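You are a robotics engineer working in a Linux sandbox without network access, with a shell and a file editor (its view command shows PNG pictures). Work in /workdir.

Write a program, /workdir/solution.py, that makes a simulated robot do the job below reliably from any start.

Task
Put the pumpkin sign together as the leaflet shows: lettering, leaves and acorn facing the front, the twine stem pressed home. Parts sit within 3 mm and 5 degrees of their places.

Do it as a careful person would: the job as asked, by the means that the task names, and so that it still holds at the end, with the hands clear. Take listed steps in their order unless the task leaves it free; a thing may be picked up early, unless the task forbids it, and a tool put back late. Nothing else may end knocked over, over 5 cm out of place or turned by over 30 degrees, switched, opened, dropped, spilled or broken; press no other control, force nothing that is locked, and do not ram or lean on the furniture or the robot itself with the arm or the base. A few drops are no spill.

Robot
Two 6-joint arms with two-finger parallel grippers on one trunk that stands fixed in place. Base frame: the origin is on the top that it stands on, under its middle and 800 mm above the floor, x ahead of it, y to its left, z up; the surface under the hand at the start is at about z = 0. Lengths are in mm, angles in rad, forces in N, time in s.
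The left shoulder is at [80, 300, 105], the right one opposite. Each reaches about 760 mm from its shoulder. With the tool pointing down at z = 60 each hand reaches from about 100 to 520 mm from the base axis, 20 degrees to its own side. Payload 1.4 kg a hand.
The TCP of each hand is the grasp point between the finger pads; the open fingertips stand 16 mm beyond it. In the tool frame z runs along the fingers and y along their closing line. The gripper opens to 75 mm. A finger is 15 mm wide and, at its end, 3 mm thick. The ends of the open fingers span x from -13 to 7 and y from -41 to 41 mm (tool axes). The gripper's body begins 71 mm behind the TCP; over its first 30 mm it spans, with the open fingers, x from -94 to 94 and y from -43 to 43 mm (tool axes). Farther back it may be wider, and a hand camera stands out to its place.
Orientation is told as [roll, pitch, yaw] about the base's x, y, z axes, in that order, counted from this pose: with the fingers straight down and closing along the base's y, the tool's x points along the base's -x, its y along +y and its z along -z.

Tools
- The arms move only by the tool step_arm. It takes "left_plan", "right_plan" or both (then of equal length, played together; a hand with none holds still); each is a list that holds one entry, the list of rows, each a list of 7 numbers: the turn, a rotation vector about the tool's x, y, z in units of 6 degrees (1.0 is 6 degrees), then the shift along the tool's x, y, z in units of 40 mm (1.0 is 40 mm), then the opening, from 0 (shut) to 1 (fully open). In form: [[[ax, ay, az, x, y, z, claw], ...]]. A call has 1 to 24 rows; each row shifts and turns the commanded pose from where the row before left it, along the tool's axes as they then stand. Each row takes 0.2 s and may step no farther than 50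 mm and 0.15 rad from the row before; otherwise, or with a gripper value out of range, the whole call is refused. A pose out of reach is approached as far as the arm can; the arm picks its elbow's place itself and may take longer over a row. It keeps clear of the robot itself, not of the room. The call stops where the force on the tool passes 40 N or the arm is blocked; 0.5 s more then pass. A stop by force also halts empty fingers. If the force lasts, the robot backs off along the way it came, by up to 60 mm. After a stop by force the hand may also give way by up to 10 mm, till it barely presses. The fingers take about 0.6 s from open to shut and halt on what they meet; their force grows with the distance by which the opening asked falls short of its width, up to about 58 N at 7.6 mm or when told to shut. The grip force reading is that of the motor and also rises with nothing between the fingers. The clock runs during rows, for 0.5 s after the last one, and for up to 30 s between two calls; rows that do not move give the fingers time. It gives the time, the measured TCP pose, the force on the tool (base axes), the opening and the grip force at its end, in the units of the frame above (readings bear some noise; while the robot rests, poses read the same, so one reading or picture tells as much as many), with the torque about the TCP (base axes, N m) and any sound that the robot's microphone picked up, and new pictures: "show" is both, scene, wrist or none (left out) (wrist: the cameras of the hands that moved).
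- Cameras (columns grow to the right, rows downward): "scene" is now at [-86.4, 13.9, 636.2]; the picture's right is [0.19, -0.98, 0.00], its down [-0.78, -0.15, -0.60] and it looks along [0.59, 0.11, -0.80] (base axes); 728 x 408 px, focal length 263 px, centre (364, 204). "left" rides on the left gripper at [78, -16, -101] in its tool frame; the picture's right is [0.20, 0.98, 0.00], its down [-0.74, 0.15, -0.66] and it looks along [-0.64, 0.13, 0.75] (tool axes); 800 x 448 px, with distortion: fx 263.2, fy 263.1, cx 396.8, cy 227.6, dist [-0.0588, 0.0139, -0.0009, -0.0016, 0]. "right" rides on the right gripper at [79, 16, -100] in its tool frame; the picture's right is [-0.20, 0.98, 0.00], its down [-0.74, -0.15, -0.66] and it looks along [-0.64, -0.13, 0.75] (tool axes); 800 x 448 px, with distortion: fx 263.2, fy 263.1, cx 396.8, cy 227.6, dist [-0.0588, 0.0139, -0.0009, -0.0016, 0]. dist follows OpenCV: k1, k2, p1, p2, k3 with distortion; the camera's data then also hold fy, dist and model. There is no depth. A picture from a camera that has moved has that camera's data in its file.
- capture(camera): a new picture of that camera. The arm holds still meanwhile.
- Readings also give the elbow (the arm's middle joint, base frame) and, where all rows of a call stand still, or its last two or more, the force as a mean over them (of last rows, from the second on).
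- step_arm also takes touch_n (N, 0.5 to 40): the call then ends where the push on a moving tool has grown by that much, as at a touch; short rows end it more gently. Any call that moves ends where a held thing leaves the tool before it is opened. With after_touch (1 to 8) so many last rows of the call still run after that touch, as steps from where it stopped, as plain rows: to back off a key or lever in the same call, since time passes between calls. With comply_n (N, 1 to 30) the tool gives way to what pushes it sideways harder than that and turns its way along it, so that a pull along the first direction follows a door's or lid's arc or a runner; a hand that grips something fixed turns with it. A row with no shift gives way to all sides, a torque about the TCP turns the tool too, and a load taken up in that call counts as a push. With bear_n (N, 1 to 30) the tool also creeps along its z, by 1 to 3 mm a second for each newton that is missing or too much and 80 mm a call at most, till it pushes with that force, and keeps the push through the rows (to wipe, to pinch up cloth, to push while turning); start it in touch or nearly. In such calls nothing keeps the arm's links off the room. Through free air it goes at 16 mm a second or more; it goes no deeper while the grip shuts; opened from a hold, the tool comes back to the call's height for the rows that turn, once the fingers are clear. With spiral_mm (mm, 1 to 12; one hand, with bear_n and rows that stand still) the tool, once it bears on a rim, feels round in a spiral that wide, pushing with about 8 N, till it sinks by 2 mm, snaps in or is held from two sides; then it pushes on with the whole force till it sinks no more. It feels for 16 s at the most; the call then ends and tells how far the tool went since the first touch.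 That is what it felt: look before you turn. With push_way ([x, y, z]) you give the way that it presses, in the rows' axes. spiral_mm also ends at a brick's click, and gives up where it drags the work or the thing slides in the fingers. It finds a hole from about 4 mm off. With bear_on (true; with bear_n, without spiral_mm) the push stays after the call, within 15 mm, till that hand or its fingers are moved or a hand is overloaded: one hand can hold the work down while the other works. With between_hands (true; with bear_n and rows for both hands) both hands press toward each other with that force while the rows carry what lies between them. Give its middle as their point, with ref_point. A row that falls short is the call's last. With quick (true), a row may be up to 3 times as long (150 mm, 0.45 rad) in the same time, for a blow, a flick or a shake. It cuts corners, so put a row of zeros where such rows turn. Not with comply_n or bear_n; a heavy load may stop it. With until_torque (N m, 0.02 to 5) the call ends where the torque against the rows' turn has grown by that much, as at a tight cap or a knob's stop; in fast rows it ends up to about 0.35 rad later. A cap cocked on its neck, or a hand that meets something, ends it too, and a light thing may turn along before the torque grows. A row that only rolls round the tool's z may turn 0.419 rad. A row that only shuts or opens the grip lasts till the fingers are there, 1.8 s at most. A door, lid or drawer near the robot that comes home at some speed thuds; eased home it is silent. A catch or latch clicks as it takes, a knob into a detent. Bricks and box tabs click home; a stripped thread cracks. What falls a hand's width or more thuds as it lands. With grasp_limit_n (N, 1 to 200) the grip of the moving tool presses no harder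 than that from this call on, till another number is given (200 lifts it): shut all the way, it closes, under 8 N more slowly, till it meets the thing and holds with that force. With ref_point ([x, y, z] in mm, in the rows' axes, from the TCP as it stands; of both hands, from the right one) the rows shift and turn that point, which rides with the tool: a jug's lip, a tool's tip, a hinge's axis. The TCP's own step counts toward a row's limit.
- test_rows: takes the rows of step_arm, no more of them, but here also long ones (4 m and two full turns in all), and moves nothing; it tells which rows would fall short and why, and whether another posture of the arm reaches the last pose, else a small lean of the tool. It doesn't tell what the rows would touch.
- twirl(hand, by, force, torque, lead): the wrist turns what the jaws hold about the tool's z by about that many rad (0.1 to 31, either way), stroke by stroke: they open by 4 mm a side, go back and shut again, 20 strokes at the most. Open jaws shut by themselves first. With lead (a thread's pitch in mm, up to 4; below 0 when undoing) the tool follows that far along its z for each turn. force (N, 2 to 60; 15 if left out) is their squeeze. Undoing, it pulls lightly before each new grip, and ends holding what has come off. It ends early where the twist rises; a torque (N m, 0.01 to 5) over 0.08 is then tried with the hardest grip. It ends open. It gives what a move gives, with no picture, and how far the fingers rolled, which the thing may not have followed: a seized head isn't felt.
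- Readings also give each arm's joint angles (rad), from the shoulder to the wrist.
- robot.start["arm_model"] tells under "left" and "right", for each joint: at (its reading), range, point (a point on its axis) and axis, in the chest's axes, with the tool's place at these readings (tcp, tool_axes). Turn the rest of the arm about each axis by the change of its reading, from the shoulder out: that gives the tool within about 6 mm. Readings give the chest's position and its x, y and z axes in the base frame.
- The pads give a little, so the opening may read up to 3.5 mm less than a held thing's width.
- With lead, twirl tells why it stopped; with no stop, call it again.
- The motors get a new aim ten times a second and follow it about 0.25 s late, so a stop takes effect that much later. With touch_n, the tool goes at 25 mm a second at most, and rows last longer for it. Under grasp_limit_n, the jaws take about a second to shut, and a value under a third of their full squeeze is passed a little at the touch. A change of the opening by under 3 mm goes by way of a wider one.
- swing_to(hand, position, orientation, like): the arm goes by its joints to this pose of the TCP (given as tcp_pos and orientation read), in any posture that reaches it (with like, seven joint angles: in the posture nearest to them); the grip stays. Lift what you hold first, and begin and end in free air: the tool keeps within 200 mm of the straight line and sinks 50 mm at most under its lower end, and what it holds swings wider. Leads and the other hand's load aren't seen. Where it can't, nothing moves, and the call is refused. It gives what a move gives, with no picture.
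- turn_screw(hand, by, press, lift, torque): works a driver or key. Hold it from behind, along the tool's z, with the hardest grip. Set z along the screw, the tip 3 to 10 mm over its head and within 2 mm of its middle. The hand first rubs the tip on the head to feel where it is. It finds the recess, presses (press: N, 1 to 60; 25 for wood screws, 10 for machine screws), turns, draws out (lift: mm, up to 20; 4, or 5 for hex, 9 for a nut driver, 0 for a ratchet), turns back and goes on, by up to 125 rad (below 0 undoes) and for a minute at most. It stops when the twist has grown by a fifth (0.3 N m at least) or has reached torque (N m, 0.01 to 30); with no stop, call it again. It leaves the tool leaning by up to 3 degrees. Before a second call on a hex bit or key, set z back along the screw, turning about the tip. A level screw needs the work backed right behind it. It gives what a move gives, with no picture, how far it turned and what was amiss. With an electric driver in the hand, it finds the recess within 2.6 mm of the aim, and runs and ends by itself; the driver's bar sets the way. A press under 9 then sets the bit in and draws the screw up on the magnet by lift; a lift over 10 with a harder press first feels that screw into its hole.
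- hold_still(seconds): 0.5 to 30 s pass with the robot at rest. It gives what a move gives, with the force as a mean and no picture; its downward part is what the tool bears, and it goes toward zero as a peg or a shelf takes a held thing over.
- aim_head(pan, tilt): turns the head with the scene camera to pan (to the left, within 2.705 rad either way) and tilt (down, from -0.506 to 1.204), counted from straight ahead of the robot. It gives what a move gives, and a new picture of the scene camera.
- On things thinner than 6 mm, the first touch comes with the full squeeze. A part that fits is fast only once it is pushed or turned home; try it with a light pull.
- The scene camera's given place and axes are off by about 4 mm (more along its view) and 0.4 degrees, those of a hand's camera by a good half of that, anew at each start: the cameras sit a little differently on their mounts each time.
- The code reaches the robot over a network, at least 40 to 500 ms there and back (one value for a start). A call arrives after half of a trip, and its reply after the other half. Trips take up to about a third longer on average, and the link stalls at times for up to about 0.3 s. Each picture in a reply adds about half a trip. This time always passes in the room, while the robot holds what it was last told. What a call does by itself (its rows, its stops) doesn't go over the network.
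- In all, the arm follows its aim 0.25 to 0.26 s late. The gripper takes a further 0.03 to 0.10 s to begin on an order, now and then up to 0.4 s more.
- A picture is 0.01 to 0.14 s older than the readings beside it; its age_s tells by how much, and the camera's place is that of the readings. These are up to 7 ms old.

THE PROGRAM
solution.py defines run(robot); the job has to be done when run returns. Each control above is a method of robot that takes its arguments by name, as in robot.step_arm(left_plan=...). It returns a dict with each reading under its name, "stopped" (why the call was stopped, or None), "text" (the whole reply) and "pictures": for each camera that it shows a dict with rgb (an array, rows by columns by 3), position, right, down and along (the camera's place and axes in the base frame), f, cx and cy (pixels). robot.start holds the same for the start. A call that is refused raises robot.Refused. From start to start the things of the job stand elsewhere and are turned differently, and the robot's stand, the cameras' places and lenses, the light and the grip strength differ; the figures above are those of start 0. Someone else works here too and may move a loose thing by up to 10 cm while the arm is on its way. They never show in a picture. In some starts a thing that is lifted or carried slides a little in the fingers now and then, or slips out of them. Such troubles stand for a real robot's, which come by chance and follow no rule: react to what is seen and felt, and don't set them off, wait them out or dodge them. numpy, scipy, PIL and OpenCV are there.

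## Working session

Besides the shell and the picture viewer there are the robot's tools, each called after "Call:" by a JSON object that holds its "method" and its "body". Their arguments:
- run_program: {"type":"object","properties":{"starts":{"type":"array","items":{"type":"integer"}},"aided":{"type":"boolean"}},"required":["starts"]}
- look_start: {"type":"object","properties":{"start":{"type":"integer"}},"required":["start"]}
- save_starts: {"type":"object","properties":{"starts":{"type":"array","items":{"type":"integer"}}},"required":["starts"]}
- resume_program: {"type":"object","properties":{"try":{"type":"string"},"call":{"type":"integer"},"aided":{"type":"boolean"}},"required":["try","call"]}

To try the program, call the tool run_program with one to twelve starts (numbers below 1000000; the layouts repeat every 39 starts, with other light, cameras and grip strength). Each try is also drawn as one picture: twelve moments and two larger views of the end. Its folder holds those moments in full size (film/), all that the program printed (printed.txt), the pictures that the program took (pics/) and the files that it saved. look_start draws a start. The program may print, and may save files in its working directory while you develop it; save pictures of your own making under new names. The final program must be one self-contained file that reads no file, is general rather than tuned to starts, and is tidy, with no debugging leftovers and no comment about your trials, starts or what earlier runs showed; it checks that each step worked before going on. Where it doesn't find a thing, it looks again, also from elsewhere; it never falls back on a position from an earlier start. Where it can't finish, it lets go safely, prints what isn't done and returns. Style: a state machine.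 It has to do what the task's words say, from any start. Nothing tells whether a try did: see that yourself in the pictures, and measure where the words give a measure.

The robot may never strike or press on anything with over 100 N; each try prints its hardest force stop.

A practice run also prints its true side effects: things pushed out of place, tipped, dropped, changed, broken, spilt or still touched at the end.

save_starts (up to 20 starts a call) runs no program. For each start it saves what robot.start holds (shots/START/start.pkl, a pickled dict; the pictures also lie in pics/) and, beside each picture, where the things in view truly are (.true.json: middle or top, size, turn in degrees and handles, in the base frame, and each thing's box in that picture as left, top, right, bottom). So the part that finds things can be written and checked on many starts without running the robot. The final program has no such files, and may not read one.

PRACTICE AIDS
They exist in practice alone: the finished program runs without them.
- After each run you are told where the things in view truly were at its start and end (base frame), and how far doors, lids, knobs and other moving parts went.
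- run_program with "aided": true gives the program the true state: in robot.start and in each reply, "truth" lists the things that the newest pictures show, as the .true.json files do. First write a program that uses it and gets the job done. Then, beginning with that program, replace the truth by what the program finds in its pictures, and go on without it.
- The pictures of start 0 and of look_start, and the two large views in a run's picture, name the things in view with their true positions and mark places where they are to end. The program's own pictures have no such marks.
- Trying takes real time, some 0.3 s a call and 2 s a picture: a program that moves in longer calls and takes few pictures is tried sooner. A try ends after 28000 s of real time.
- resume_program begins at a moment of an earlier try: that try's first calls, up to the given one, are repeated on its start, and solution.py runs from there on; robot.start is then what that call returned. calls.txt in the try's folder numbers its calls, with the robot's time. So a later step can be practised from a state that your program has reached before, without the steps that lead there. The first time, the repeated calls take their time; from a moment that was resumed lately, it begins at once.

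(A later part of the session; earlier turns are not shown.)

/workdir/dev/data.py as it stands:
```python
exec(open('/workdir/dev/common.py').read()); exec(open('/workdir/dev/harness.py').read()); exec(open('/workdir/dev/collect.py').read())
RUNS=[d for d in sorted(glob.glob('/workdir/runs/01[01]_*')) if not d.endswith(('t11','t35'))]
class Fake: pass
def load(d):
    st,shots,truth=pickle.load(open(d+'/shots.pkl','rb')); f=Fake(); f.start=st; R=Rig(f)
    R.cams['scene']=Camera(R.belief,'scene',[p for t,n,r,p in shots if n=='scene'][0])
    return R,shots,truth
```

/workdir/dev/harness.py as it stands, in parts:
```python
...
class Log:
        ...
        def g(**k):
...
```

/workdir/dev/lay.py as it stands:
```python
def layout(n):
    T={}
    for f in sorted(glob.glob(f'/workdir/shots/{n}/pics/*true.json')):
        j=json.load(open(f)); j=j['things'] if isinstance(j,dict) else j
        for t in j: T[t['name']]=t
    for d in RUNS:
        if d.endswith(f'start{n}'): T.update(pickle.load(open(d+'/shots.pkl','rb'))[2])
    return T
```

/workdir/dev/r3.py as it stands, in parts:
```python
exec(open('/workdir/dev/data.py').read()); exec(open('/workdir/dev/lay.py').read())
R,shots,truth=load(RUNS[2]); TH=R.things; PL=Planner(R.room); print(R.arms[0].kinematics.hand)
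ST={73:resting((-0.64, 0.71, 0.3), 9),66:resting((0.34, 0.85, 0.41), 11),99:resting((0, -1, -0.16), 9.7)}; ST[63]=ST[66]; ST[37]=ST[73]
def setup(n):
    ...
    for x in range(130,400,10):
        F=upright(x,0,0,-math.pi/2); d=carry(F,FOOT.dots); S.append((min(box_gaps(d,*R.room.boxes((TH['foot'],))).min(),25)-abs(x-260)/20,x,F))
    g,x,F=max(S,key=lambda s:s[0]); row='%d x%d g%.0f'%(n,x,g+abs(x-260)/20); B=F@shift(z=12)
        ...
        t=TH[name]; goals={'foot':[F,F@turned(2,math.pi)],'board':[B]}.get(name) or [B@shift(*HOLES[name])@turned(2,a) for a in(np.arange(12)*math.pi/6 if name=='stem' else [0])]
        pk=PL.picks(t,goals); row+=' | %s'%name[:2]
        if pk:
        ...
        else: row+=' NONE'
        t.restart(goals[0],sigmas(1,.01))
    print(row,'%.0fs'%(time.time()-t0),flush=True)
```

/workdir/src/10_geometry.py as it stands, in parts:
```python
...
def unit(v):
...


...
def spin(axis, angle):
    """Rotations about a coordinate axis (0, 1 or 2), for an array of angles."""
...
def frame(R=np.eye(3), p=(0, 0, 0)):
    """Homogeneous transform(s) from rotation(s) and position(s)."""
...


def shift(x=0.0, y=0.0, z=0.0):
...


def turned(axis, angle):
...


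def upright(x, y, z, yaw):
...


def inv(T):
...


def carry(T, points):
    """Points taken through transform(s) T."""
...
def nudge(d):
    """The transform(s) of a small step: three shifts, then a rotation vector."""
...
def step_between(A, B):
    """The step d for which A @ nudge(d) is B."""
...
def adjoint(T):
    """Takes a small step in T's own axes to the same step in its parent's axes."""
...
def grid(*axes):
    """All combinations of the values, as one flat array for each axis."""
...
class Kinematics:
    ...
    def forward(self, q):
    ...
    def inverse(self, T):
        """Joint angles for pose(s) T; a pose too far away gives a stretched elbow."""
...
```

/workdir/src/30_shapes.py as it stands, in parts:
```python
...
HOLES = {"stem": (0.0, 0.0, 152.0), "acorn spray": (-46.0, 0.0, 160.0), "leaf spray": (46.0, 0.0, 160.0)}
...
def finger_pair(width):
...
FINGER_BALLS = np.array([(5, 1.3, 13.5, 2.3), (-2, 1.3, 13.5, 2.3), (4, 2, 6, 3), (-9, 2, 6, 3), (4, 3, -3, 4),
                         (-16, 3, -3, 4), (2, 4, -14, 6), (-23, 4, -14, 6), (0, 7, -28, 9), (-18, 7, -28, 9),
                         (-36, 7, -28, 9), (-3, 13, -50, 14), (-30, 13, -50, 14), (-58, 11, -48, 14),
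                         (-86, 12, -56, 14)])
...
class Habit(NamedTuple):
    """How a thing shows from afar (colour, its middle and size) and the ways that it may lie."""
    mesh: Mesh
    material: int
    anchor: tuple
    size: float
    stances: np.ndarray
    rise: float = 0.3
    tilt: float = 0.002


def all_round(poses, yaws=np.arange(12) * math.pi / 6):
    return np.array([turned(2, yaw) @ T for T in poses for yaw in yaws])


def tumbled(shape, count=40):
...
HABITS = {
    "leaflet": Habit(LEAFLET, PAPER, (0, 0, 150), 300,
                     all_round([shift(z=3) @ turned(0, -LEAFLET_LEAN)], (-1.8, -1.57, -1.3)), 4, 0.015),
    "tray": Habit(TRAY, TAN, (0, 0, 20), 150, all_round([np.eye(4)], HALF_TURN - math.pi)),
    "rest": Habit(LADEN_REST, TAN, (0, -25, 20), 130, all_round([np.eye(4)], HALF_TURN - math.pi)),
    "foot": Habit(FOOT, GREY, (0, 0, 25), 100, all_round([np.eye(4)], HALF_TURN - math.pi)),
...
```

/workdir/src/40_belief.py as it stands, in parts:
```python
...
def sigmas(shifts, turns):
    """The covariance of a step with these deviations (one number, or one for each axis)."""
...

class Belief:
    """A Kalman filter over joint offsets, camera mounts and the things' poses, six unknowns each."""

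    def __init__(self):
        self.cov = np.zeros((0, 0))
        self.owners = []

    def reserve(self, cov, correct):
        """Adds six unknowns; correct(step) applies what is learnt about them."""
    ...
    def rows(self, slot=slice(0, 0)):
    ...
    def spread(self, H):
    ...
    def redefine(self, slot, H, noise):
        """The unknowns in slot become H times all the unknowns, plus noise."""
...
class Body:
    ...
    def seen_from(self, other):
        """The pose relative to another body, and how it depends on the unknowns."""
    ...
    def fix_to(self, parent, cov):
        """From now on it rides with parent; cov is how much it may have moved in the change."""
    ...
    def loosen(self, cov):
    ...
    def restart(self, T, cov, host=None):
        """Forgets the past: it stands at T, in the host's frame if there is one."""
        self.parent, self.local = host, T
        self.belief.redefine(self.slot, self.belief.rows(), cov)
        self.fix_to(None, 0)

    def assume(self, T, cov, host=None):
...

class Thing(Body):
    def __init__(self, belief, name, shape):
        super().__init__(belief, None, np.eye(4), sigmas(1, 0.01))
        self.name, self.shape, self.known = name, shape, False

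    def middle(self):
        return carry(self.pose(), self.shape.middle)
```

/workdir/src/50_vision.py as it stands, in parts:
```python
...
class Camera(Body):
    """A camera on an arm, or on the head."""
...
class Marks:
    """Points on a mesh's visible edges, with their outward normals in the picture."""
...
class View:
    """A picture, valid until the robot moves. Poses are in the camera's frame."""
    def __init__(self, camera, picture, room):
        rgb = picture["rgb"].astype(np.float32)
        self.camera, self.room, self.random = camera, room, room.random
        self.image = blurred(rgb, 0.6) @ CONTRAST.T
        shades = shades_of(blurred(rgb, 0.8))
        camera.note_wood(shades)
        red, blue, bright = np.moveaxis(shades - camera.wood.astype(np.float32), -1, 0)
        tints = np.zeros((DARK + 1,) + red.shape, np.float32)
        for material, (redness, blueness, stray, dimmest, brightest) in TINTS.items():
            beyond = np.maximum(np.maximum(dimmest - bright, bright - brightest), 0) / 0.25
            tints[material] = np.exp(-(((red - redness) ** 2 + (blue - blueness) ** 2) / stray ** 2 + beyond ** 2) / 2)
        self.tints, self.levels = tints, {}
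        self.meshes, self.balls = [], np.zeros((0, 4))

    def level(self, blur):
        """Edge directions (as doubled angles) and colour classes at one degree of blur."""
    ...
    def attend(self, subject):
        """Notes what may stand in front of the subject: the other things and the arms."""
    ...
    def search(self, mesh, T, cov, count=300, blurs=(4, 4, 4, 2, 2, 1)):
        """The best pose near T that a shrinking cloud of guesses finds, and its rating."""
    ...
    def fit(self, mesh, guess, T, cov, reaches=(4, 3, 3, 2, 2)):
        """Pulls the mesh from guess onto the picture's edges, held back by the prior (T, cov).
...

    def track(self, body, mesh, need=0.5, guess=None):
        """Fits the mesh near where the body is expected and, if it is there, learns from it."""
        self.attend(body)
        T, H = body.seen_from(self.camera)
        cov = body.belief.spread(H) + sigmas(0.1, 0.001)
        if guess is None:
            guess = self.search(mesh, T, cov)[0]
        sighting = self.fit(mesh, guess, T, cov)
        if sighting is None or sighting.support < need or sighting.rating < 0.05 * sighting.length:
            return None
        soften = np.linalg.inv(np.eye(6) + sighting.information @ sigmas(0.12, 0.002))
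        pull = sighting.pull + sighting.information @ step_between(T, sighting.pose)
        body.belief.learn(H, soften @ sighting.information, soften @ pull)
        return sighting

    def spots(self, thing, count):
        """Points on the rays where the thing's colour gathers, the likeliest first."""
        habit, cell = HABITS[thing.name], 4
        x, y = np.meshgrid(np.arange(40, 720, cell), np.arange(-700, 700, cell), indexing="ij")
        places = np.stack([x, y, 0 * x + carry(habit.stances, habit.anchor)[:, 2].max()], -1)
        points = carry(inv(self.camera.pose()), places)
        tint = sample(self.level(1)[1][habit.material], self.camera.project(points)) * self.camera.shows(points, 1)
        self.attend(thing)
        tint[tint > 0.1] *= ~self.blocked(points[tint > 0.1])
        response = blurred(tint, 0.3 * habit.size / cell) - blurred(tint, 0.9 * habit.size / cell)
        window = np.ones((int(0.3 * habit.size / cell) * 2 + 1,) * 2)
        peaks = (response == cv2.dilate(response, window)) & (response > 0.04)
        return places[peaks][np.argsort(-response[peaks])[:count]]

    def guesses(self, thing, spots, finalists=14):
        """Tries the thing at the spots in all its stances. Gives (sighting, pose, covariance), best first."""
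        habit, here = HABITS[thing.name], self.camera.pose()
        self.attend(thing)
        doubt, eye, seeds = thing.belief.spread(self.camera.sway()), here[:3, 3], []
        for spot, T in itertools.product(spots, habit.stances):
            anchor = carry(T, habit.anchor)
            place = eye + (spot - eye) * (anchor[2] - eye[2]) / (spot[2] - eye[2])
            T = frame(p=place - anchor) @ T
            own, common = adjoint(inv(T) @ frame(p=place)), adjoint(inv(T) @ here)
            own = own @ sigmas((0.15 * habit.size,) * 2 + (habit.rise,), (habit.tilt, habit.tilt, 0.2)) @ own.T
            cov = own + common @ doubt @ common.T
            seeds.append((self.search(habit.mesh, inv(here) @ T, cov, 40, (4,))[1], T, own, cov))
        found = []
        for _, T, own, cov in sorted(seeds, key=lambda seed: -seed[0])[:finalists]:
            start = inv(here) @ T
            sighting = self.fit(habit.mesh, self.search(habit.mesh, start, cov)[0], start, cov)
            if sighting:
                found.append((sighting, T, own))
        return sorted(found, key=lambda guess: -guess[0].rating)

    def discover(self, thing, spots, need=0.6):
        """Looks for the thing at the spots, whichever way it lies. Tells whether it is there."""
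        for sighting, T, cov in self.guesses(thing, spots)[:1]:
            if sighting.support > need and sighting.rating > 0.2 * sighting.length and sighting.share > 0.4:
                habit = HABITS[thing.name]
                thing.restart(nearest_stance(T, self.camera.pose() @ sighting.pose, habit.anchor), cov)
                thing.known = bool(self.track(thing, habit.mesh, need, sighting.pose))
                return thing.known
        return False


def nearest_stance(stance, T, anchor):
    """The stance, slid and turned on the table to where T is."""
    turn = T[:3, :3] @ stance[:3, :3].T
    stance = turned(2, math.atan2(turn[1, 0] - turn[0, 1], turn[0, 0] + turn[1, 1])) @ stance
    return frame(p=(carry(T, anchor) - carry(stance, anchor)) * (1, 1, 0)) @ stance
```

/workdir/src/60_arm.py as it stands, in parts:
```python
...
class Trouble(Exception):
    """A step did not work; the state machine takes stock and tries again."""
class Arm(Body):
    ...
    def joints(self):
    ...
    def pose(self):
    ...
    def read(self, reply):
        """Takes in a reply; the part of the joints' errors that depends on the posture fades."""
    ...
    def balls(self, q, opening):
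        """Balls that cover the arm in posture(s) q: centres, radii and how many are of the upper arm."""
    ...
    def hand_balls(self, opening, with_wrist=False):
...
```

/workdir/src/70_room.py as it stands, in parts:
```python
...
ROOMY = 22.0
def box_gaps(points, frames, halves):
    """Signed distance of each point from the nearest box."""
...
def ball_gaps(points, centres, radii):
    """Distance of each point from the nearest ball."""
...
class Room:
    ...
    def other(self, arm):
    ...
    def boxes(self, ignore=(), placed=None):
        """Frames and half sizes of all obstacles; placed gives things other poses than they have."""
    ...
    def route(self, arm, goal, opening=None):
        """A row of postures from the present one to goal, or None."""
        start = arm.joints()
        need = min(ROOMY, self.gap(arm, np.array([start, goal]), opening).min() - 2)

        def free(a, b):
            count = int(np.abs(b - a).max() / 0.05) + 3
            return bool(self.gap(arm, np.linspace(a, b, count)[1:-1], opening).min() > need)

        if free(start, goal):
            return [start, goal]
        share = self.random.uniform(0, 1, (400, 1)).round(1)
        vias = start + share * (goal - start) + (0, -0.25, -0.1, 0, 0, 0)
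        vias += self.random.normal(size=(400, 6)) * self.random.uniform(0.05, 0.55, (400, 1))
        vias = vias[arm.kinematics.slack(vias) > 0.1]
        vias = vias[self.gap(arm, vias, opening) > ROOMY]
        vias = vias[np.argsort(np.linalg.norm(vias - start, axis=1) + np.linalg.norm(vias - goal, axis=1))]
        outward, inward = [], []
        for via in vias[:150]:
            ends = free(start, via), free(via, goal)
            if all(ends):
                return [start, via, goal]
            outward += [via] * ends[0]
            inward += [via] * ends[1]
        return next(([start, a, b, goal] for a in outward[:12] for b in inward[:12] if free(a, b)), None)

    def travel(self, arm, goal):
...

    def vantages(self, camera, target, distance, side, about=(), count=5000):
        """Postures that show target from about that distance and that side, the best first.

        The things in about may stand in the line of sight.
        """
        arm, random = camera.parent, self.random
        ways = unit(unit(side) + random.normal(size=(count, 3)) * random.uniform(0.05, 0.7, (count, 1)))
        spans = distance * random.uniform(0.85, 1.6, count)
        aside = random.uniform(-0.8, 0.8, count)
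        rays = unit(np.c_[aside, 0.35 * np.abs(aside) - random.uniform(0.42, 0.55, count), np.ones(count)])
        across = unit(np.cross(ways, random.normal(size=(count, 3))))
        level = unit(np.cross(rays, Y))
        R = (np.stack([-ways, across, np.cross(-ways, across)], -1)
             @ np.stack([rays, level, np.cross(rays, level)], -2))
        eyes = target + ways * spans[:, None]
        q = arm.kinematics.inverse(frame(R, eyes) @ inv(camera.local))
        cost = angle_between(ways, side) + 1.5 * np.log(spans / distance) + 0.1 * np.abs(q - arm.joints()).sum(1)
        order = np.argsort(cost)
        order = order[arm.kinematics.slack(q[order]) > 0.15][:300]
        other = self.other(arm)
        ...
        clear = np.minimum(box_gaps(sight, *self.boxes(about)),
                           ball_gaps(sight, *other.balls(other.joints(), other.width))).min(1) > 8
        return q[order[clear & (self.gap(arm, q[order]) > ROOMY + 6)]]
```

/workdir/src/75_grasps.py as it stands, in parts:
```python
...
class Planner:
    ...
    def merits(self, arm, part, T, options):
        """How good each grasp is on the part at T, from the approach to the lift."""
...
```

```bash
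cd /workdir && cat > dev/r4.py <<'E'
__name__='x'; exec(open('/workdir/dev/r3.py').read())
for n in (0,1,2,6,7,8,9,13,16,32,33,10,20):
    P=setup(n); t=TH['leaf spray']; T0=t.pose(); G=GRASPS[t.name]; cost=np.array([g.cost for g in G]); a=R.arms[1]; row='%d %s'%(n,T0[:2,3].round())
    for x,y in((150,0),(150,20),(280,0)):
        F=upright(x,y,0,-math.pi/2); B=F@shift(z=12)
        for k,T in(('foot',F),('board',B),('stem',B@shift(*HOLES['stem'])),('acorn spray',B@shift(*HOLES['acorn spray']))): TH[k].restart(T,sigmas(1,.01))
        pl=PL.merits(a,t,B@shift(*HOLES[t.name]),G); row+=' |'
        for d in(-45,-30,-15,0,15,30,45,60):
            m=PL.merits(a,t,T0@turned(2,math.radians(d)),G); c=(np.minimum(m,pl)-cost).max(); row+=' %.1f'%c if c>NEVER else '  - '
    print(row)
print([(round(math.atan2(g.pose[0,2],-g.pose[2,2]),1),int(g.pose[0,1]+g.pose[1,1]),round(m,1)) for g,m in zip(G,pl) if m>NEVER][::3])
E
python dev/r4.py
```

```text
[ 43.994  -0.046 166.347]
0 [ 239. -300.] |  -  1.7 2.4 1.9  -   -   -   -  |  -  1.7 2.4 2.0  -   -   -   -  |  -  1.3 2.2 2.0  -   -   -   - 
1 [ 252. -359.] | 2.3  -   -   -   -   -   -   -  | 2.3  -   -   -   -   -   -   -  | 2.1  -   -   -   -   -   -   - 
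2 [ 245. -252.] |  -  2.5 2.5 2.1  -   -   -   -  |  -  2.5 2.6 2.1  -   -   -   -  |  -  2.2 2.2 2.0  -   -   -   - 
6 [ 232. -379.] | 1.9  -   -   -   -   -   -   -  | 2.0  -   -   -   -   -   -   -  | 2.0  -   -   -   -   -   -   - 
7 [ 292. -371.] | 2.8 2.5  -   -   -   -   -   -  | 2.8 2.5  -   -   -   -   -   -  | 2.7 2.2  -   -   -   -   -   - 
8 [ 277. -220.] | 2.9 2.6 2.3  -   -   -   -   -  | 2.9 2.7 2.3  -   -   -   -   -  | 2.7 2.4 2.0  -   -   -   -   - 
9 [ 220. -389.] | 1.9  -   -   -   -   -   -   -  | 2.0  -   -   -   -   -   -   -  | 2.0  -   -   -   -   -   -   - 
13 [ 234. -325.] | 2.5 2.2  -   -   -   -   -   -  | 2.6 2.2  -   -   -   -   -   -  | 2.2 2.1 2.0  -   -   -   -   - 
16 [ 289. -449.] | 2.3  -   -   -   -   -   -   -  | 2.3  -   -   -   -   -   -   -  | 2.1  -   -   -   -   -   -   - 
32 [ 253. -261.] | 2.5 2.1  -   -   -   -   -   -  | 2.6 2.1  -   -   -   -   -   -  | 2.2 2.0  -   -   -   -   -   - 
33 [ 241. -332.] | 2.3  -   -   -   -   -   -   -  | 2.3  -   -   -   -   -   -   -  | 2.1 2.0  -   -   -   -   -   - 
10 [271. -87.] | 2.7 2.9 2.9 2.9 2.6 1.9  -   -  | 2.7 2.9 2.9 2.9 2.7 2.0  -   -  |  -  2.8 2.7 2.7 2.1  -   -   - 
20 [242. -12.] |  -  2.5 2.9 2.9 2.9 2.6 1.9  -  | 2.3 2.7 2.9 2.9 2.9 2.8 2.0  -  | 2.8 2.3  -   -   -   -   -   - 
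[(-0.7, 1, np.float64(2.3)), (-0.7, -1, np.float64(2.7)), (-1.3, -1, np.float64(3.0)), (-1.2, -1, np.float64(3.0)), (-0.8, -1, np.float64(2.9)), (-1.4, -1, np.float64(2.4)), (-1.1, -1, np.float64(3.0))]
```

```bash
cd /workdir && cat > src/75_grasps.py <<'E'


# ---------------------------------------------------------------- ways to hold things

APPROACH = 45.0
NEVER = -math.inf


class Grasp(NamedTuple):
    """The tool's pose on a part, what speaks against it, the part's width there and the opening.

    With swivel, the shutting fingers turn the part that far in its hole.
    """
    pose: np.ndarray
    cost: float
    width: float
    opening: float
    swivel: float = 0.0

    def reach(self):
        return turned(2, self.swivel) @ self.pose


def grasps(points, closing, along, beyond, costs, width, opening):
    """Grasps with the fingertips that far beyond the points, each with the hand both ways round."""
    points, closing, along = np.broadcast_arrays(points, closing, along)
    return [Grasp(T @ shift(-1, 0, beyond - 16), cost, width, opening) for way in (closing, -closing)
            for T, cost in zip(frame(np.stack([np.cross(way, along), way, along], -1), points), costs)]


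def downward(tilt):
    """Directions in the plane of the sign: straight down, leant towards +x by tilt."""
    return np.c_[np.sin(tilt), 0 * tilt, -np.cos(tilt)]


def foot_grasps():
    """One finger in the slot, the other outside."""
    wall, tilt = grid((-24.3, 24.3), np.linspace(-0.6, 0.6, 7))
    return grasps(np.c_[0 * wall, wall, 0 * wall + 22], Y, downward(tilt), 7, np.abs(tilt), 29.5, 42)


def board_grasps():
    x, z, tilt = grid(np.arange(-60, 61, 15), (95, 110, 122, 134), np.linspace(-1.5, 1.5, 21))
    return grasps(np.c_[x, 0 * x, z], Y, downward(tilt), 14, np.abs(x) / 40, 18, 44)


def round_grasps(height, tilts, beyond, width, opening, cost=0.0):
    """Grasps across a round part, from all sides."""
    turn, tilt = grid(np.arange(24) * math.pi / 12, tilts)
    R = spin(2, turn)
    along = (R @ downward(tilt)[..., None])[..., 0]
    costs = cost + 0.4 * np.abs(tilt - np.median(tilts))
    return grasps(height * Z, R[..., 1], along, beyond, costs, width, opening)


def leaf_grasps(side):
    """The leaves pinched flat."""
    bearing, lean = grid((0.15, 0.4, 0.65, 0.9), np.linspace(-1.2, 1.2, 13))
    costs = 0.4 * lean ** 2 + 0.5 * np.abs(bearing - 0.4)
    return grasps(14 * Z - 39 * downward(-side * bearing), Y, downward(-side * (bearing + lean)), 5, costs, 5, 26)


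# The grasps by which a part can be put in its place, and others that only serve to pick it up.
HOLDS = {"foot": foot_grasps(), "board": board_grasps(), "stem": round_grasps(27, np.linspace(0.2, 2, 10), 6.5, 20, 36),
         "acorn spray": leaf_grasps(-1), "leaf spray": leaf_grasps(1)}
BY_COLLAR = round_grasps(6.5, np.linspace(0.8, 2.4, 9), 5, 15, 28)
BY_PEG = round_grasps(-10, np.linspace(0.8, 2.8, 9), 3, 6, 18, 0.8)
BY_ENDS = [grasp for height in (8, 20, 38) for grasp in round_grasps(height, np.linspace(0.6, 2.7, 8), 5, 21, 33, 0.3)]
SNATCHES = {"foot": [], "board": [], "stem": BY_ENDS + BY_PEG,
            "acorn spray": BY_COLLAR + BY_PEG, "leaf spray": BY_COLLAR + BY_PEG}
RISE = {"foot": 20.0, "board": 27.0, "stem": 27.0, "acorn spray": 27.0, "leaf spray": 27.0}


def best_first(merits):
    return [k for k in np.argsort(-merits) if merits[k] > NEVER]


class Planner:
    """Chooses hands and grasps for taking a part to one of its equally good goal poses."""

    def __init__(self, room, part, goals):
        self.room, self.part, self.goals, self.holds = room, part, goals, HOLDS[part.name]
        self.placeable = {arm: self.placing(arm, self.holds).max(0) for arm in room.arms}

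    def merits(self, arm, T, options):
        """How good each grasp is on the part at T, from the approach to the lift; 3 at best."""
        tools, merits = T @ np.array([grasp.reach() for grasp in options]), np.full(len(options), NEVER)
        q = arm.kinematics.inverse(np.array([tools, tools @ shift(z=-APPROACH / 2), tools @ shift(z=-APPROACH),
                                             shift(z=RISE[self.part.name]) @ tools]))
        slack, openings = arm.kinematics.slack(q).min(0), np.array([grasp.opening for grasp in options])
        for opening in set(openings[slack > 0.06]):
            able = (slack > 0.06) & (openings == opening)
            gaps = self.room.gaps(arm, q[:3, able], opening, {self.part: T}, alone=True).min(0)
            fingers, body = gaps[:, -2 * len(FINGER_BALLS):].min(1), gaps[:, :-2 * len(FINGER_BALLS)].min(1)
            merit = np.minimum(fingers / 3.5, 1) + np.minimum(body / 15, 1) + np.minimum(slack[able] / 0.25, 1)
            merits[able] = np.where((fingers > 0) & (body > 0), merit, NEVER)
        return merits

    def placing(self, arm, options):
        """The merit of each grasp at each goal."""
        return np.array([self.merits(arm, T, options) for T in self.goals])

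    def picks(self, T):
        """All ways to pick the part up at T, as (merit, arm, grasp, the merit of placing it so)."""
        swivels = np.radians((-50, -35, -18, 18, 35)) if "spray" in self.part.name and T[2, 2] > 0.98 else ()
        options = self.holds + [grasp._replace(cost=grasp.cost + 0.2 + 0.4 * abs(swivel), opening=66, swivel=swivel)
                                for swivel in swivels for grasp in self.holds] + SNATCHES[self.part.name]
        found = []
        for arm in self.room.arms:
            merits = self.merits(arm, T, options) - [grasp.cost for grasp in options]
            placeable = np.r_[np.tile(self.placeable[arm], len(swivels) + 1), np.full(len(options), NEVER)]
            found += [(merits[k], arm, options[k], placeable[k]) for k in best_first(merits)]
        return sorted(found, key=lambda pick: -pick[0])

    def best_pick(self, T):
        """The best (arm, grasp) that leads to a goal, at once or by one handover, or None."""
        picks = self.picks(T)
        best, merit = None, 0.6
        for picking, arm, grasp, placing in picks:
            if picking + placing - 3 > merit:
                best, merit = (arm, grasp), picking + placing - 3
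        for picking, arm, grasp, _ in picks[:40 * (self.part.name != "foot")]:
            if picking - 0.9 > merit:
                for taking, _, _ in itertools.islice(self.meetings(arm, grasp, merit + 3.9 - picking), 1):
                    best, merit = (arm, grasp), picking + taking - 3.9
        return best

    def meetings(self, giver, held, least=0.6):
        """Handovers from the grasp held, as (merit, the taker's grasp, the part's pose), the best first."""
        taker, shape = self.room.other(giver), self.part.shape
        merits = self.placeable[taker] - [grasp.cost for grasp in self.holds]
        able = np.nonzero(merits > least)[0]
        if not len(able):
            return
        tools = np.array([self.holds[k].pose for k in able])
        theirs, mine = giver.hand_balls(held.opening, True), taker.hand_balls(self.holds[0].opening, True)
        centres = carry(np.array([tools, tools @ shift(z=-APPROACH / 2)]), mine[:, :3])
        apart = (ball_gaps(centres, carry(held.pose, theirs[:, :3]), theirs[:, 3]) - mine[:, 3]).min((0, 2))
        merits = merits[able] + np.minimum(apart / 12, 1) - 1
        for k in best_first(np.where((apart > 3) & (merits > least), merits, NEVER))[:6]:
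            for T in self.venues(giver, held, self.holds[able[k]])[:3]:
                yield merits[k], self.holds[able[k]], T

    def venues(self, giver, held, grasp, count=3000):
        """Poses of the part in free air that suit both hands' grasps, the best first."""
        taker, random = self.room.other(giver), self.room.random
        places = random.uniform((200, -130, 130), (400, 130, 420), (count, 3))
        poses = frame(Rotation.random(count, random).as_matrix(), places) @ frame(p=-held.pose[:3, 3])
        for rounds_left in (1, 0):
            ways = [arm.kinematics.inverse(np.array([poses @ tool, poses @ tool @ shift(z=-APPROACH)]))
                    for arm, tool in ((giver, held.pose), (taker, grasp.pose))]
            slack = np.minimum(giver.kinematics.slack(ways[0]), taker.kinematics.slack(ways[1])).min(0)
            best = np.argsort(-slack)[:150]
            if rounds_left:
                poses = np.repeat(poses[best], 8, 0) @ nudge(random.normal(size=(1200, 6)) * ([15] * 3 + [0.2] * 3))
        poses, slack, ways = poses[best], slack[best], [q[:, best] for q in ways]
        if slack[0] < 0.15:
            return []
        whole = carry(poses, self.part.shape.dots)
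        (mine, radii), (theirs, sizes) = giver.balls(ways[0][0], 40), taker.balls(ways[1][0], 40)
        gaps = [self.room.gaps(arm, q, 40, alone=True).min((0, 2)) for arm, q in zip((giver, taker), ways)]
        gaps += [np.minimum(box_gaps(whole, *self.room.boxes((self.part,))), whole[..., 2]).min(1),
                 (ball_gaps(mine[:, :13], theirs, sizes) - radii[:13]).min(1)]
        gap = np.min(gaps, 0)
        merits = np.minimum(slack, 0.5) + np.minimum(gap / 150, 0.3)
        return poses[best_first(np.where((slack > 0.15) & (gap > ROOMY), merits, NEVER))]
E
python - <<'E'
s=open('/workdir/dev/r3.py').read()
s=s.replace("PL=Planner(R.room); print(R.arms[0].kinematics.hand)","")
a=s.index("        pk=PL.picks"); b=s.index("        t.restart(goals")
s=s[:a]+'''        PL=Planner(R.room,t,goals); pk=PL.best_pick(t.pose()); row+=' | %s'%name[:2]
        if pk:
            arm,g=pk; row+=' %s%.1f-%.1f'%(arm.name[0],PL.merits(arm,t.pose(),[g])[0],g.cost); m=PL.placing(arm,[g._replace(swivel=0,opening=HOLDS[name][0].opening)]).max()
            row+=' P%.1f'%m if m>1.5 else '>%.1f'%next(PL.meetings(arm,g),[-9])[0]
        else:
            pk=PL.picks(t.pose()); row+=' NONE %d %.1f'%(len(pk),pk[0][0] if pk else 0)
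'''+s[b:]
s=s.replace("(TH['foot'],))","(TH['foot'],TH['acorn spray']))")
open('/workdir/dev/r3.py','w').write(s)
E
python dev/r3.py
```

```text
0 x180 g25 | fo r3.0-0.0 P3.0 | bo l3.0-0.0 P3.0 | st r3.0-0.1 P3.0 | ac r2.9-0.2>2.9 | le r2.3-0.6 P3.0 1s
1 x180 g25 | fo r3.0-0.0 P3.0 | bo r3.0-0.0 P3.0 | st r3.0-0.1 P3.0 | ac r2.8-0.0>2.9 | le NONE 173 2.8 1s
2 x210 g25 | fo r3.0-0.2 P3.0 | bo r3.0-0.0 P3.0 | st r3.0-0.5>2.9 | ac NONE 2 1.6 | le r2.5-0.6 P2.9 1s
3 x140 g25 | fo r3.0-0.0 P3.0 | bo r3.0-0.0 P3.0 | st r3.0-0.5>2.9 | ac r2.7-0.2>2.9 | le r2.9-0.6 P3.0 1s
4 x260 g25 | fo r3.0-0.2 P3.0 | bo r3.0-0.8 P3.0 | st l3.0-0.0 P3.0 | ac NONE 1 1.1 | le r2.9-0.6 P2.9 1s
5 x170 g25 | fo r3.0-0.0 P3.0 | bo r3.0-0.0 P3.0 | st r2.9-0.4>3.0 | ac NONE 13 2.9 | le r3.0-0.6 P3.0 1s
6 x140 g25 | fo r3.0-0.0 P3.0 | bo r3.0-0.0 P3.0 | st NONE 0 0.0 | ac r2.8-0.0>2.9 | le NONE 155 2.8 1s
7 x210 g25 | fo r3.0-0.0 P3.0 | bo r3.0-0.0 P3.0 | st r3.0-0.1 P3.0 | ac NONE 3 2.0 | le r2.5-0.7 P2.9 1s
8 x230 g25 | fo l3.0-0.0 P3.0 | bo r3.0-0.0 P3.0 | st l2.1-0.1 P3.0 | ac NONE 21 2.9 | le r3.0-0.7 P2.9 1s
9 x130 g22 | fo r3.0-0.0 P3.0 | bo l3.0-0.0 P3.0 | st r2.8-0.0 P3.0 | ac r2.8-0.0>2.9 | le NONE 152 2.8 1s
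10 x150 g25 | fo l3.0-0.0 P3.0 | bo r2.7-1.1 P2.1 | st l3.0-0.1 P3.0 | ac l2.6-0.1 P3.0 | le r3.0-0.1 P3.0 1s
11 x200 g25 | fo l3.0-0.0 P3.0 | bo r3.0-0.0 P3.0 | st l3.0-0.0 P3.0 | ac r2.4-0.1>2.9 | le r2.8-0.7 P3.0 1s
12 x180 g25 | fo l3.0-0.0 P3.0 | bo r3.0-0.4 P3.0 | st l3.0-0.0 P3.0 | ac r3.0-0.2>2.7 | le r3.0-0.1 P3.0 1s
13 x170 g25 | fo l3.0-0.0 P3.0 | bo l3.0-0.0 P3.0 | st r3.0-0.2 P2.6 | ac NONE 4 1.9 | le r2.3-0.5 P2.5 1s
14 x190 g25 | fo r3.0-0.2 P3.0 | bo r3.0-0.0 P3.0 | st r3.0-0.1 P3.0 | ac r2.4-0.0>2.9 | le r3.0-0.6 P3.0 1s
15 x260 g25 | fo l3.0-0.0 P3.0 | bo r2.6-0.4 P3.0 | st NONE 0 0.0 | ac NONE 1 0.4 | le r2.9-0.4 P2.8 1s
16 x190 g25 | fo r3.0-0.0 P3.0 | bo r3.0-0.0 P3.0 | st r3.0-0.0 P3.0 | ac NONE 11 2.6 | le NONE 161 2.9 1s
18 x260 g25 | fo l3.0-0.0 P3.0 | bo r3.0-0.8 P3.0 | st l3.0-0.0 P3.0 | ac r2.7-0.2>2.9 | le r3.0-0.5 P3.0 1s
19 x130 g25 | fo l2.7-0.0 P3.0 | bo NONE 143 2.7 | st l3.0-0.0 P3.0 | ac NONE 0 0.0 | le r3.0-0.1 P3.0 1s
20 x130 g25 | fo l3.0-0.0 P3.0 | bo NONE 98 2.5 | st l3.0-0.0 P3.0 | ac r2.2-0.0>2.6 | le r3.0-0.1 P3.0 1s
26 x260 g25 | fo l3.0-0.0 P3.0 | bo r3.0-0.8 P3.0 | st l3.0-0.9>3.0 | ac r2.6-0.1>2.9 | le r2.9-0.4 P2.8 1s
27 x170 g25 | fo l3.0-0.0 P3.0 | bo NONE 75 2.3 | st l3.0-0.0 P3.0 | ac NONE 0 0.0 | le r3.0-0.1 P3.0 1s
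29 x130 g21 | fo l3.0-0.0 P3.0 | bo l2.2-1.5 P3.0 | st r2.0-0.0 P3.0 | ac r3.0-0.1>2.9 | le r3.0-0.4 P3.0 1s
30 x140 g25 | fo l3.0-0.0 P3.0 | bo r2.7-1.1>3.0 | st l3.0-0.5>2.9 | ac NONE 0 0.0 | le r3.0-0.1 P3.0 1s
31 x210 g25 | fo r2.9-0.0 P3.0 | bo r3.0-1.1 P3.0 | st l3.0-0.0 P3.0 | ac NONE 2 1.5 | le r3.0-0.1 P3.0 1s
32 x220 g25 | fo l3.0-0.0 P3.0 | bo l2.5-0.0 P2.9 | st r3.0-0.5>2.6 | ac NONE 9 2.6 | le l3.0-0.5>2.7 1s
33 x160 g25 | fo r3.0-0.0 P3.0 | bo l3.0-0.0 P3.0 | st r3.0-0.1 P3.0 | ac r2.5-0.1>2.7 | le r2.3-0.8 P2.3 1s
34 x170 g25 | fo r3.0-0.0 P3.0 | bo r3.0-0.0 P3.0 | st r2.9-0.1 P3.0 | ac r2.4-0.0>2.9 | le r2.8-0.7 P3.0 1s
35 x170 g25 | fo l3.0-0.0 P3.0 | bo r3.0-1.1 P3.0 | st l3.0-0.1 P3.0 | ac r2.8-0.0>2.9 | le r3.0-0.1 P3.0 1s
```

```bash
cd /workdir && python - <<'E'
s=open('src/40_belief.py').read()
s=s.replace('''        """Forgets the past: it stands at T, in the host's frame if there is one."""
        self.parent, self.local = host, T
        self.belief.redefine(self.slot, self.belief.rows(), cov)
        self.fix_to(None, 0)
''','''        """Forgets the past: it stands at T, in the frame of its host if it has one."""
        self.parent, self.local = host, T
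        self.belief.redefine(self.slot, self.belief.rows(), cov)
''')
s=s.replace('''class Belief:''','''def sigmas_about(pivot, shifts, turns):
    """The same for a step along and about the axes of pivot, a pose in the body's frame."""
    return adjoint(pivot) @ sigmas(shifts, turns) @ adjoint(pivot).T


class Belief:''')
s=s.replace('''class Thing(Body):
    def __init__''','''class Thing(Body):
    """A thing of the job. Its play is how far it may shift unseen where it now is."""

    def __init__''').replace("self.name, self.shape, self.known = name, shape, False","self.name, self.shape, self.known, self.play = name, shape, False, sigmas(1, 0.01)")
open('src/40_belief.py','w').write(s)

s=open('src/50_vision.py').read()
a=s.index('    def track('); b=s.index('    def spots(')
s=s[:a]+'''    def sight(self, body, mesh, play=0.0, guess=None):
        """Fits the mesh near where the body is expected. Gives None unless the picture bears it out."""
        T, H = body.seen_from(self.camera)
        cov = body.belief.spread(H) + sigmas(0.1, 0.001) + play
        sighting = self.fit(mesh, self.search(mesh, T, cov)[0] if guess is None else guess, T, cov)
        return sighting if sighting and sighting.support > 0.6 and sighting.rating > 0.03 * sighting.length else None

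    def learn(self, body, sighting):
        T, H = body.seen_from(self.camera)
        flaws = sigmas(3, 0.015) if body.name == "leaflet" else sigmas(0.12, 0.002)
        soften = np.linalg.inv(np.eye(6) + sighting.information @ flaws)
        pull = sighting.pull + sighting.information @ step_between(T, sighting.pose)
        body.belief.learn(H, soften @ sighting.information, soften @ pull)
        self.seen[body] = sighting

    def check_fingers(self):
        """Learns from the empty fingers how the camera sits on its hand."""
        arm = self.camera.parent
        self.attend(arm)
        sighting = self.sight(arm, finger_pair(arm.width))
        if sighting:
            self.learn(arm, sighting)
        return bool(sighting)

    def follow(self, thing):
        """Learns from a thing that is where it was, or has shifted a little; notes if it is gone."""
        self.attend(thing)
        marks = Marks(self, thing.shape, thing.seen_from(self.camera)[0], 4)
        if marks.share < 0.2 or len(marks.places) < 18:
            return
        still, shifted = self.sight(thing, thing.shape), self.sight(thing, thing.shape, thing.play)
        if shifted and shifted.rating > (still.rating + 0.05 * still.length + 8 if still else 0.15 * shifted.length):
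            thing.loosen(thing.play)
            self.learn(thing, shifted)
        elif still:
            self.learn(thing, still)
        elif marks.share > 0.5:
            self.missed.append(thing)

'''+s[b:]
s=s.replace("        self.meshes, self.balls = [], np.zeros((0, 4))\n","        self.meshes, self.balls = [], np.zeros((0, 4))\n        self.seen, self.missed = {}, []\n")
s=s.replace('''            own, common = adjoint(inv(T) @ frame(p=place)), adjoint(inv(T) @ here)
            own = own @ sigmas((0.15 * habit.size,) * 2 + (habit.rise,), (habit.tilt, habit.tilt, 0.2)) @ own.T
''','''            own, common = habit.looseness(T, 0.15 * habit.size, 0.2), adjoint(inv(T) @ here)
''')
a=s.index('    def discover('); b=s.index('def nearest_stance')
s=s[:a]+'''    def discover(self, thing, spots):
        """Looks for the thing at the spots, whichever way it lies. Tells whether it is there."""
        habit = HABITS[thing.name]
        for sighting, stance, cov in self.guesses(thing, spots)[:1]:
            if sighting.support > 0.65 and sighting.rating > 0.18 * sighting.length and sighting.share > 0.4:
                thing.restart(nearest_stance(stance, self.camera.pose() @ sighting.pose, habit.anchor), cov)
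                thing.known, thing.play = True, habit.looseness(thing.pose(), 6, 0.12)
                self.learn(thing, self.sight(thing, habit.mesh, guess=sighting.pose) or sighting)
                return True
        return False


'''+s[b:]
open('src/50_vision.py','w').write(s)

s=open('src/30_shapes.py').read()
s=s.replace('''    tilt: float = 0.002
''','''    tilt: float = 0.002

    def looseness(self, T, slide, turn):
        """The covariance of a pose T that is free to slide and turn on the table."""
        level = frame(T[:3, :3].T, self.anchor)
        return sigmas_about(level, (slide, slide, self.rise), (self.tilt, self.tilt, turn))
''')
open('src/30_shapes.py','w').write(s)

s=open('src/70_room.py').read()
a=s.index("        need = min(ROOMY, self.gap(arm, np.array"); b=s.index("        if free(start, goal)")
s=s[:a]+'''        ends = np.array([start, goal])
        leeway = self.gap(arm, ends, opening) - 1.5

        def free(a, b):
            q = np.linspace(a, b, int(np.abs(b - a).max() / 0.04) + 3)[1:-1]
            need = np.minimum((leeway + 45 * np.abs(q[:, None] - ends).max(-1)).min(1), ROOMY)
            return bool(np.all(self.gap(arm, q, opening) > need))

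'''+s[b:]
s=s.replace('''        vias = vias[arm.kinematics.slack(vias) > 0.1]
        vias = vias[self.gap(arm, vias, opening) > ROOMY]
''','''        backs, ups = grid((0, 30, 70), (0, 25, 60, 110))
        poses = arm.kinematics.forward(ends)[:, None]
        away = arm.kinematics.inverse(upright(0, 0, ups, 0 * ups) @ poses @ upright(0, 0, -backs, 0 * backs))
        vias = np.r_[vias, away.reshape(-1, 6)]
        vias = vias[arm.kinematics.slack(vias) > 0.06]
        vias = vias[self.gap(arm, vias, opening) > ROOMY]
''')
s=s.replace('''        outward, inward = [], []
        for via in vias[:150]:
            ends = free(start, via), free(via, goal)
            if all(ends):
                return [start, via, goal]
            outward += [via] * ends[0]
            inward += [via] * ends[1]
        return next(([start, a, b, goal] for a in outward[:12] for b in inward[:12] if free(a, b)), None)
''','''        outward, inward = [], []
        for via in vias[:150]:
            legs = free(start, via), free(via, goal)
            if all(legs):
                return [start, via, goal]
            outward += [via] * legs[0]
            inward += [via] * legs[1]
        return next(([start, a, b, goal] for a in outward[:20] for b in inward[:20] if free(a, b)), None)
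''')
open('src/70_room.py','w').write(s)
E
cat > src/80_eyes.py <<'E'


# ---------------------------------------------------------------- looking about

TRIMMINGS = "leaf spray", "acorn spray", "stem"
STOWED = np.array([0.6, -0.55, 1.45, 1.3, 0, 0])
TILT = 0.97


class Eyes:
    """Takes the cameras to where they see things, and keeps the belief up to date."""

    def __init__(self, robot, belief, room):
        self.robot, self.belief, self.room, self.things = robot, belief, room, room.things
        self.hands = {arm: Camera(belief, arm.name, robot.start["pictures"][arm.name], arm) for arm in room.arms}
        self.head = None

    def aim_head(self, pan=0.0, tilt=TILT):
        self.head = Camera(self.belief, "scene", self.robot.aim_head(pan=pan, tilt=tilt)["pictures"]["scene"])

    def look(self, arm=None):
        """A picture from a hand or, without one, from the head, checked against all known things."""
        reply = self.robot.hold_still(seconds=0.5)
        for each in self.room.arms:
            each.read(reply)
        camera = self.hands[arm] if arm else self.head
        view = View(camera, self.robot.capture(camera=camera.name)["pictures"][camera.name], self.room)
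        for thing in self.things.values():
            if thing.known and (arm or thing.name not in TRIMMINGS):
                view.follow(thing)
        for thing in view.missed:
            if thing.parent is None:
                view.discover(thing, self.near(view, thing, carry(thing.pose(), HABITS[thing.name].anchor), 130)[:2])
        return view

    @staticmethod
    def near(view, thing, place, within):
        """The spots of the thing's colour on rays that pass near a place."""
        spots, eye = view.spots(thing, 20), view.camera.pose()[:3, 3]
        return spots[np.linalg.norm(np.cross(unit(spots - eye), place - eye), axis=1) < within]

    def stow(self, arm):
        posture = STOWED * (arm.side, 1, 1, 1, 1, 1)
        if np.abs(arm.joints() - posture).max() > 0.1:
            self.room.travel(arm, posture)

    def station(self, arm, target, distance, side, about=(), floor=0):
        """Takes a hand's camera to where it sees target from that side. Tells whether it could."""
        for posture in self.room.vantages(self.hands[arm], target, distance, np.array(side), about, floor)[:4]:
            path = self.room.route(arm, posture)
            if path:
                arm.follow(path)
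                return True
        return False

    def visit(self, target, distance, side, about=()):
        """A view of target from the nearer hand that is free, or None."""
        for arm in sorted(self.room.arms, key=lambda arm: arm.side * (40 - target[1])):
            if not arm.load:
                if not self.room.other(arm).load:
                    self.stow(self.room.other(arm))
                floor = 0 if all(thing.known for thing in self.things.values()) else 55
                if self.station(arm, target, distance, side, about, floor):
                    return self.look(arm)
        return None

    def overviews(self):
        """Views of the whole work place: from the head, then from the hands, ever farther afield."""
        for arm in self.room.arms:
            if not arm.load:
                self.stow(arm)
        yield self.look()
        tray = self.things["tray"]
        middle = tray.middle() if tray.known else np.array([300, -150, 0])
        for offset, side in (((70, 0, 0), (-0.2, 0, 1)), ((120, -140, 0), (-0.3, 0.3, 1)), ((40, 170, 0), (-0.2, 0, 1)),
                             ((-110, 0, 0), (0, 0.4, 1)), ((220, -90, 0), (-0.4, -0.4, 1)),
                             ((60, 420, 0), (-0.4, -0.2, 1)), ((0, -190, 0), (-0.4, -0.3, 1))):
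            view = self.visit(middle + offset, 320, side, (tray,))
            if view:
                yield view

    def find(self, thing):
        """Looks for a thing all over the work place."""
        thing.known, tried = False, []
        for view in self.overviews():
            if thing.name not in TRIMMINGS:
                if view.discover(thing, view.spots(thing, 3)):
                    return
                continue
            leads = []
            for spot in view.spots(thing, 5):
                for sighting, _, _ in view.guesses(thing, [spot], 4)[:1]:
                    place = carry(view.camera.pose() @ sighting.pose, HABITS[thing.name].anchor)
                    if sighting.rating > 0.15 * sighting.length and sighting.share > 0.4:
                        leads.append((sighting.rating / sighting.length, place))
            for _, place in sorted(leads, key=lambda lead: -lead[0])[:2]:
                if all(np.linalg.norm((place - other)[:2]) > 25 for other in tried):
                    tried.append(place)
                    if self.inspect(thing, place):
                        return
        raise Trouble(f"the {thing.name} is not to be seen")

    def inspect(self, thing, place):
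        """Takes close-ups of a place until two in a row agree on how the thing lies there."""
        thing.known, misses = False, 0
        for side in (-0.25, 0, 1), (-0.45, -0.5, 1), (-0.45, 0.5, 1), (0.2, 0, 1), (-0.8, 0, 1):
            before = thing.pose() if thing.known else None
            view = self.visit(place, 175, side, (thing, self.things["tray"]))
            if view is None:
                continue
            if before is None:
                view.discover(thing, self.near(view, thing, place, 45)[:2])
            if thing not in view.seen:
                misses += 1
                if misses > 2 * thing.known + 1:
                    break
            elif before is not None and np.linalg.norm(carry(before, thing.shape.middle) - thing.middle()) < 12:
                return True
            else:
                place = thing.middle()
        thing.known = False
        return False
E
python - <<'E'
s=open('/workdir/src/70_room.py').read()
s=s.replace("about=(), count=5000)","about=(), floor=0, count=5000)").replace('''        The things in about may stand in the line of sight.''','''        The things in about may stand in the line of sight; the hand stays above floor.''')
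s=s.replace('''        return q[order[clear & (self.gap(arm, q[order]) > ROOMY + 6)]]''','''        centres, radii = arm.balls(q[order], arm.width)
        clear &= (centres[..., 2] - radii)[:, 6:].min(1) > floor + ROOMY
        return q[order[clear & (self.gap(arm, q[order]) > ROOMY + 6)]]''')
open('/workdir/src/70_room.py','w').write(s)
E
```

```text
(no output)
```

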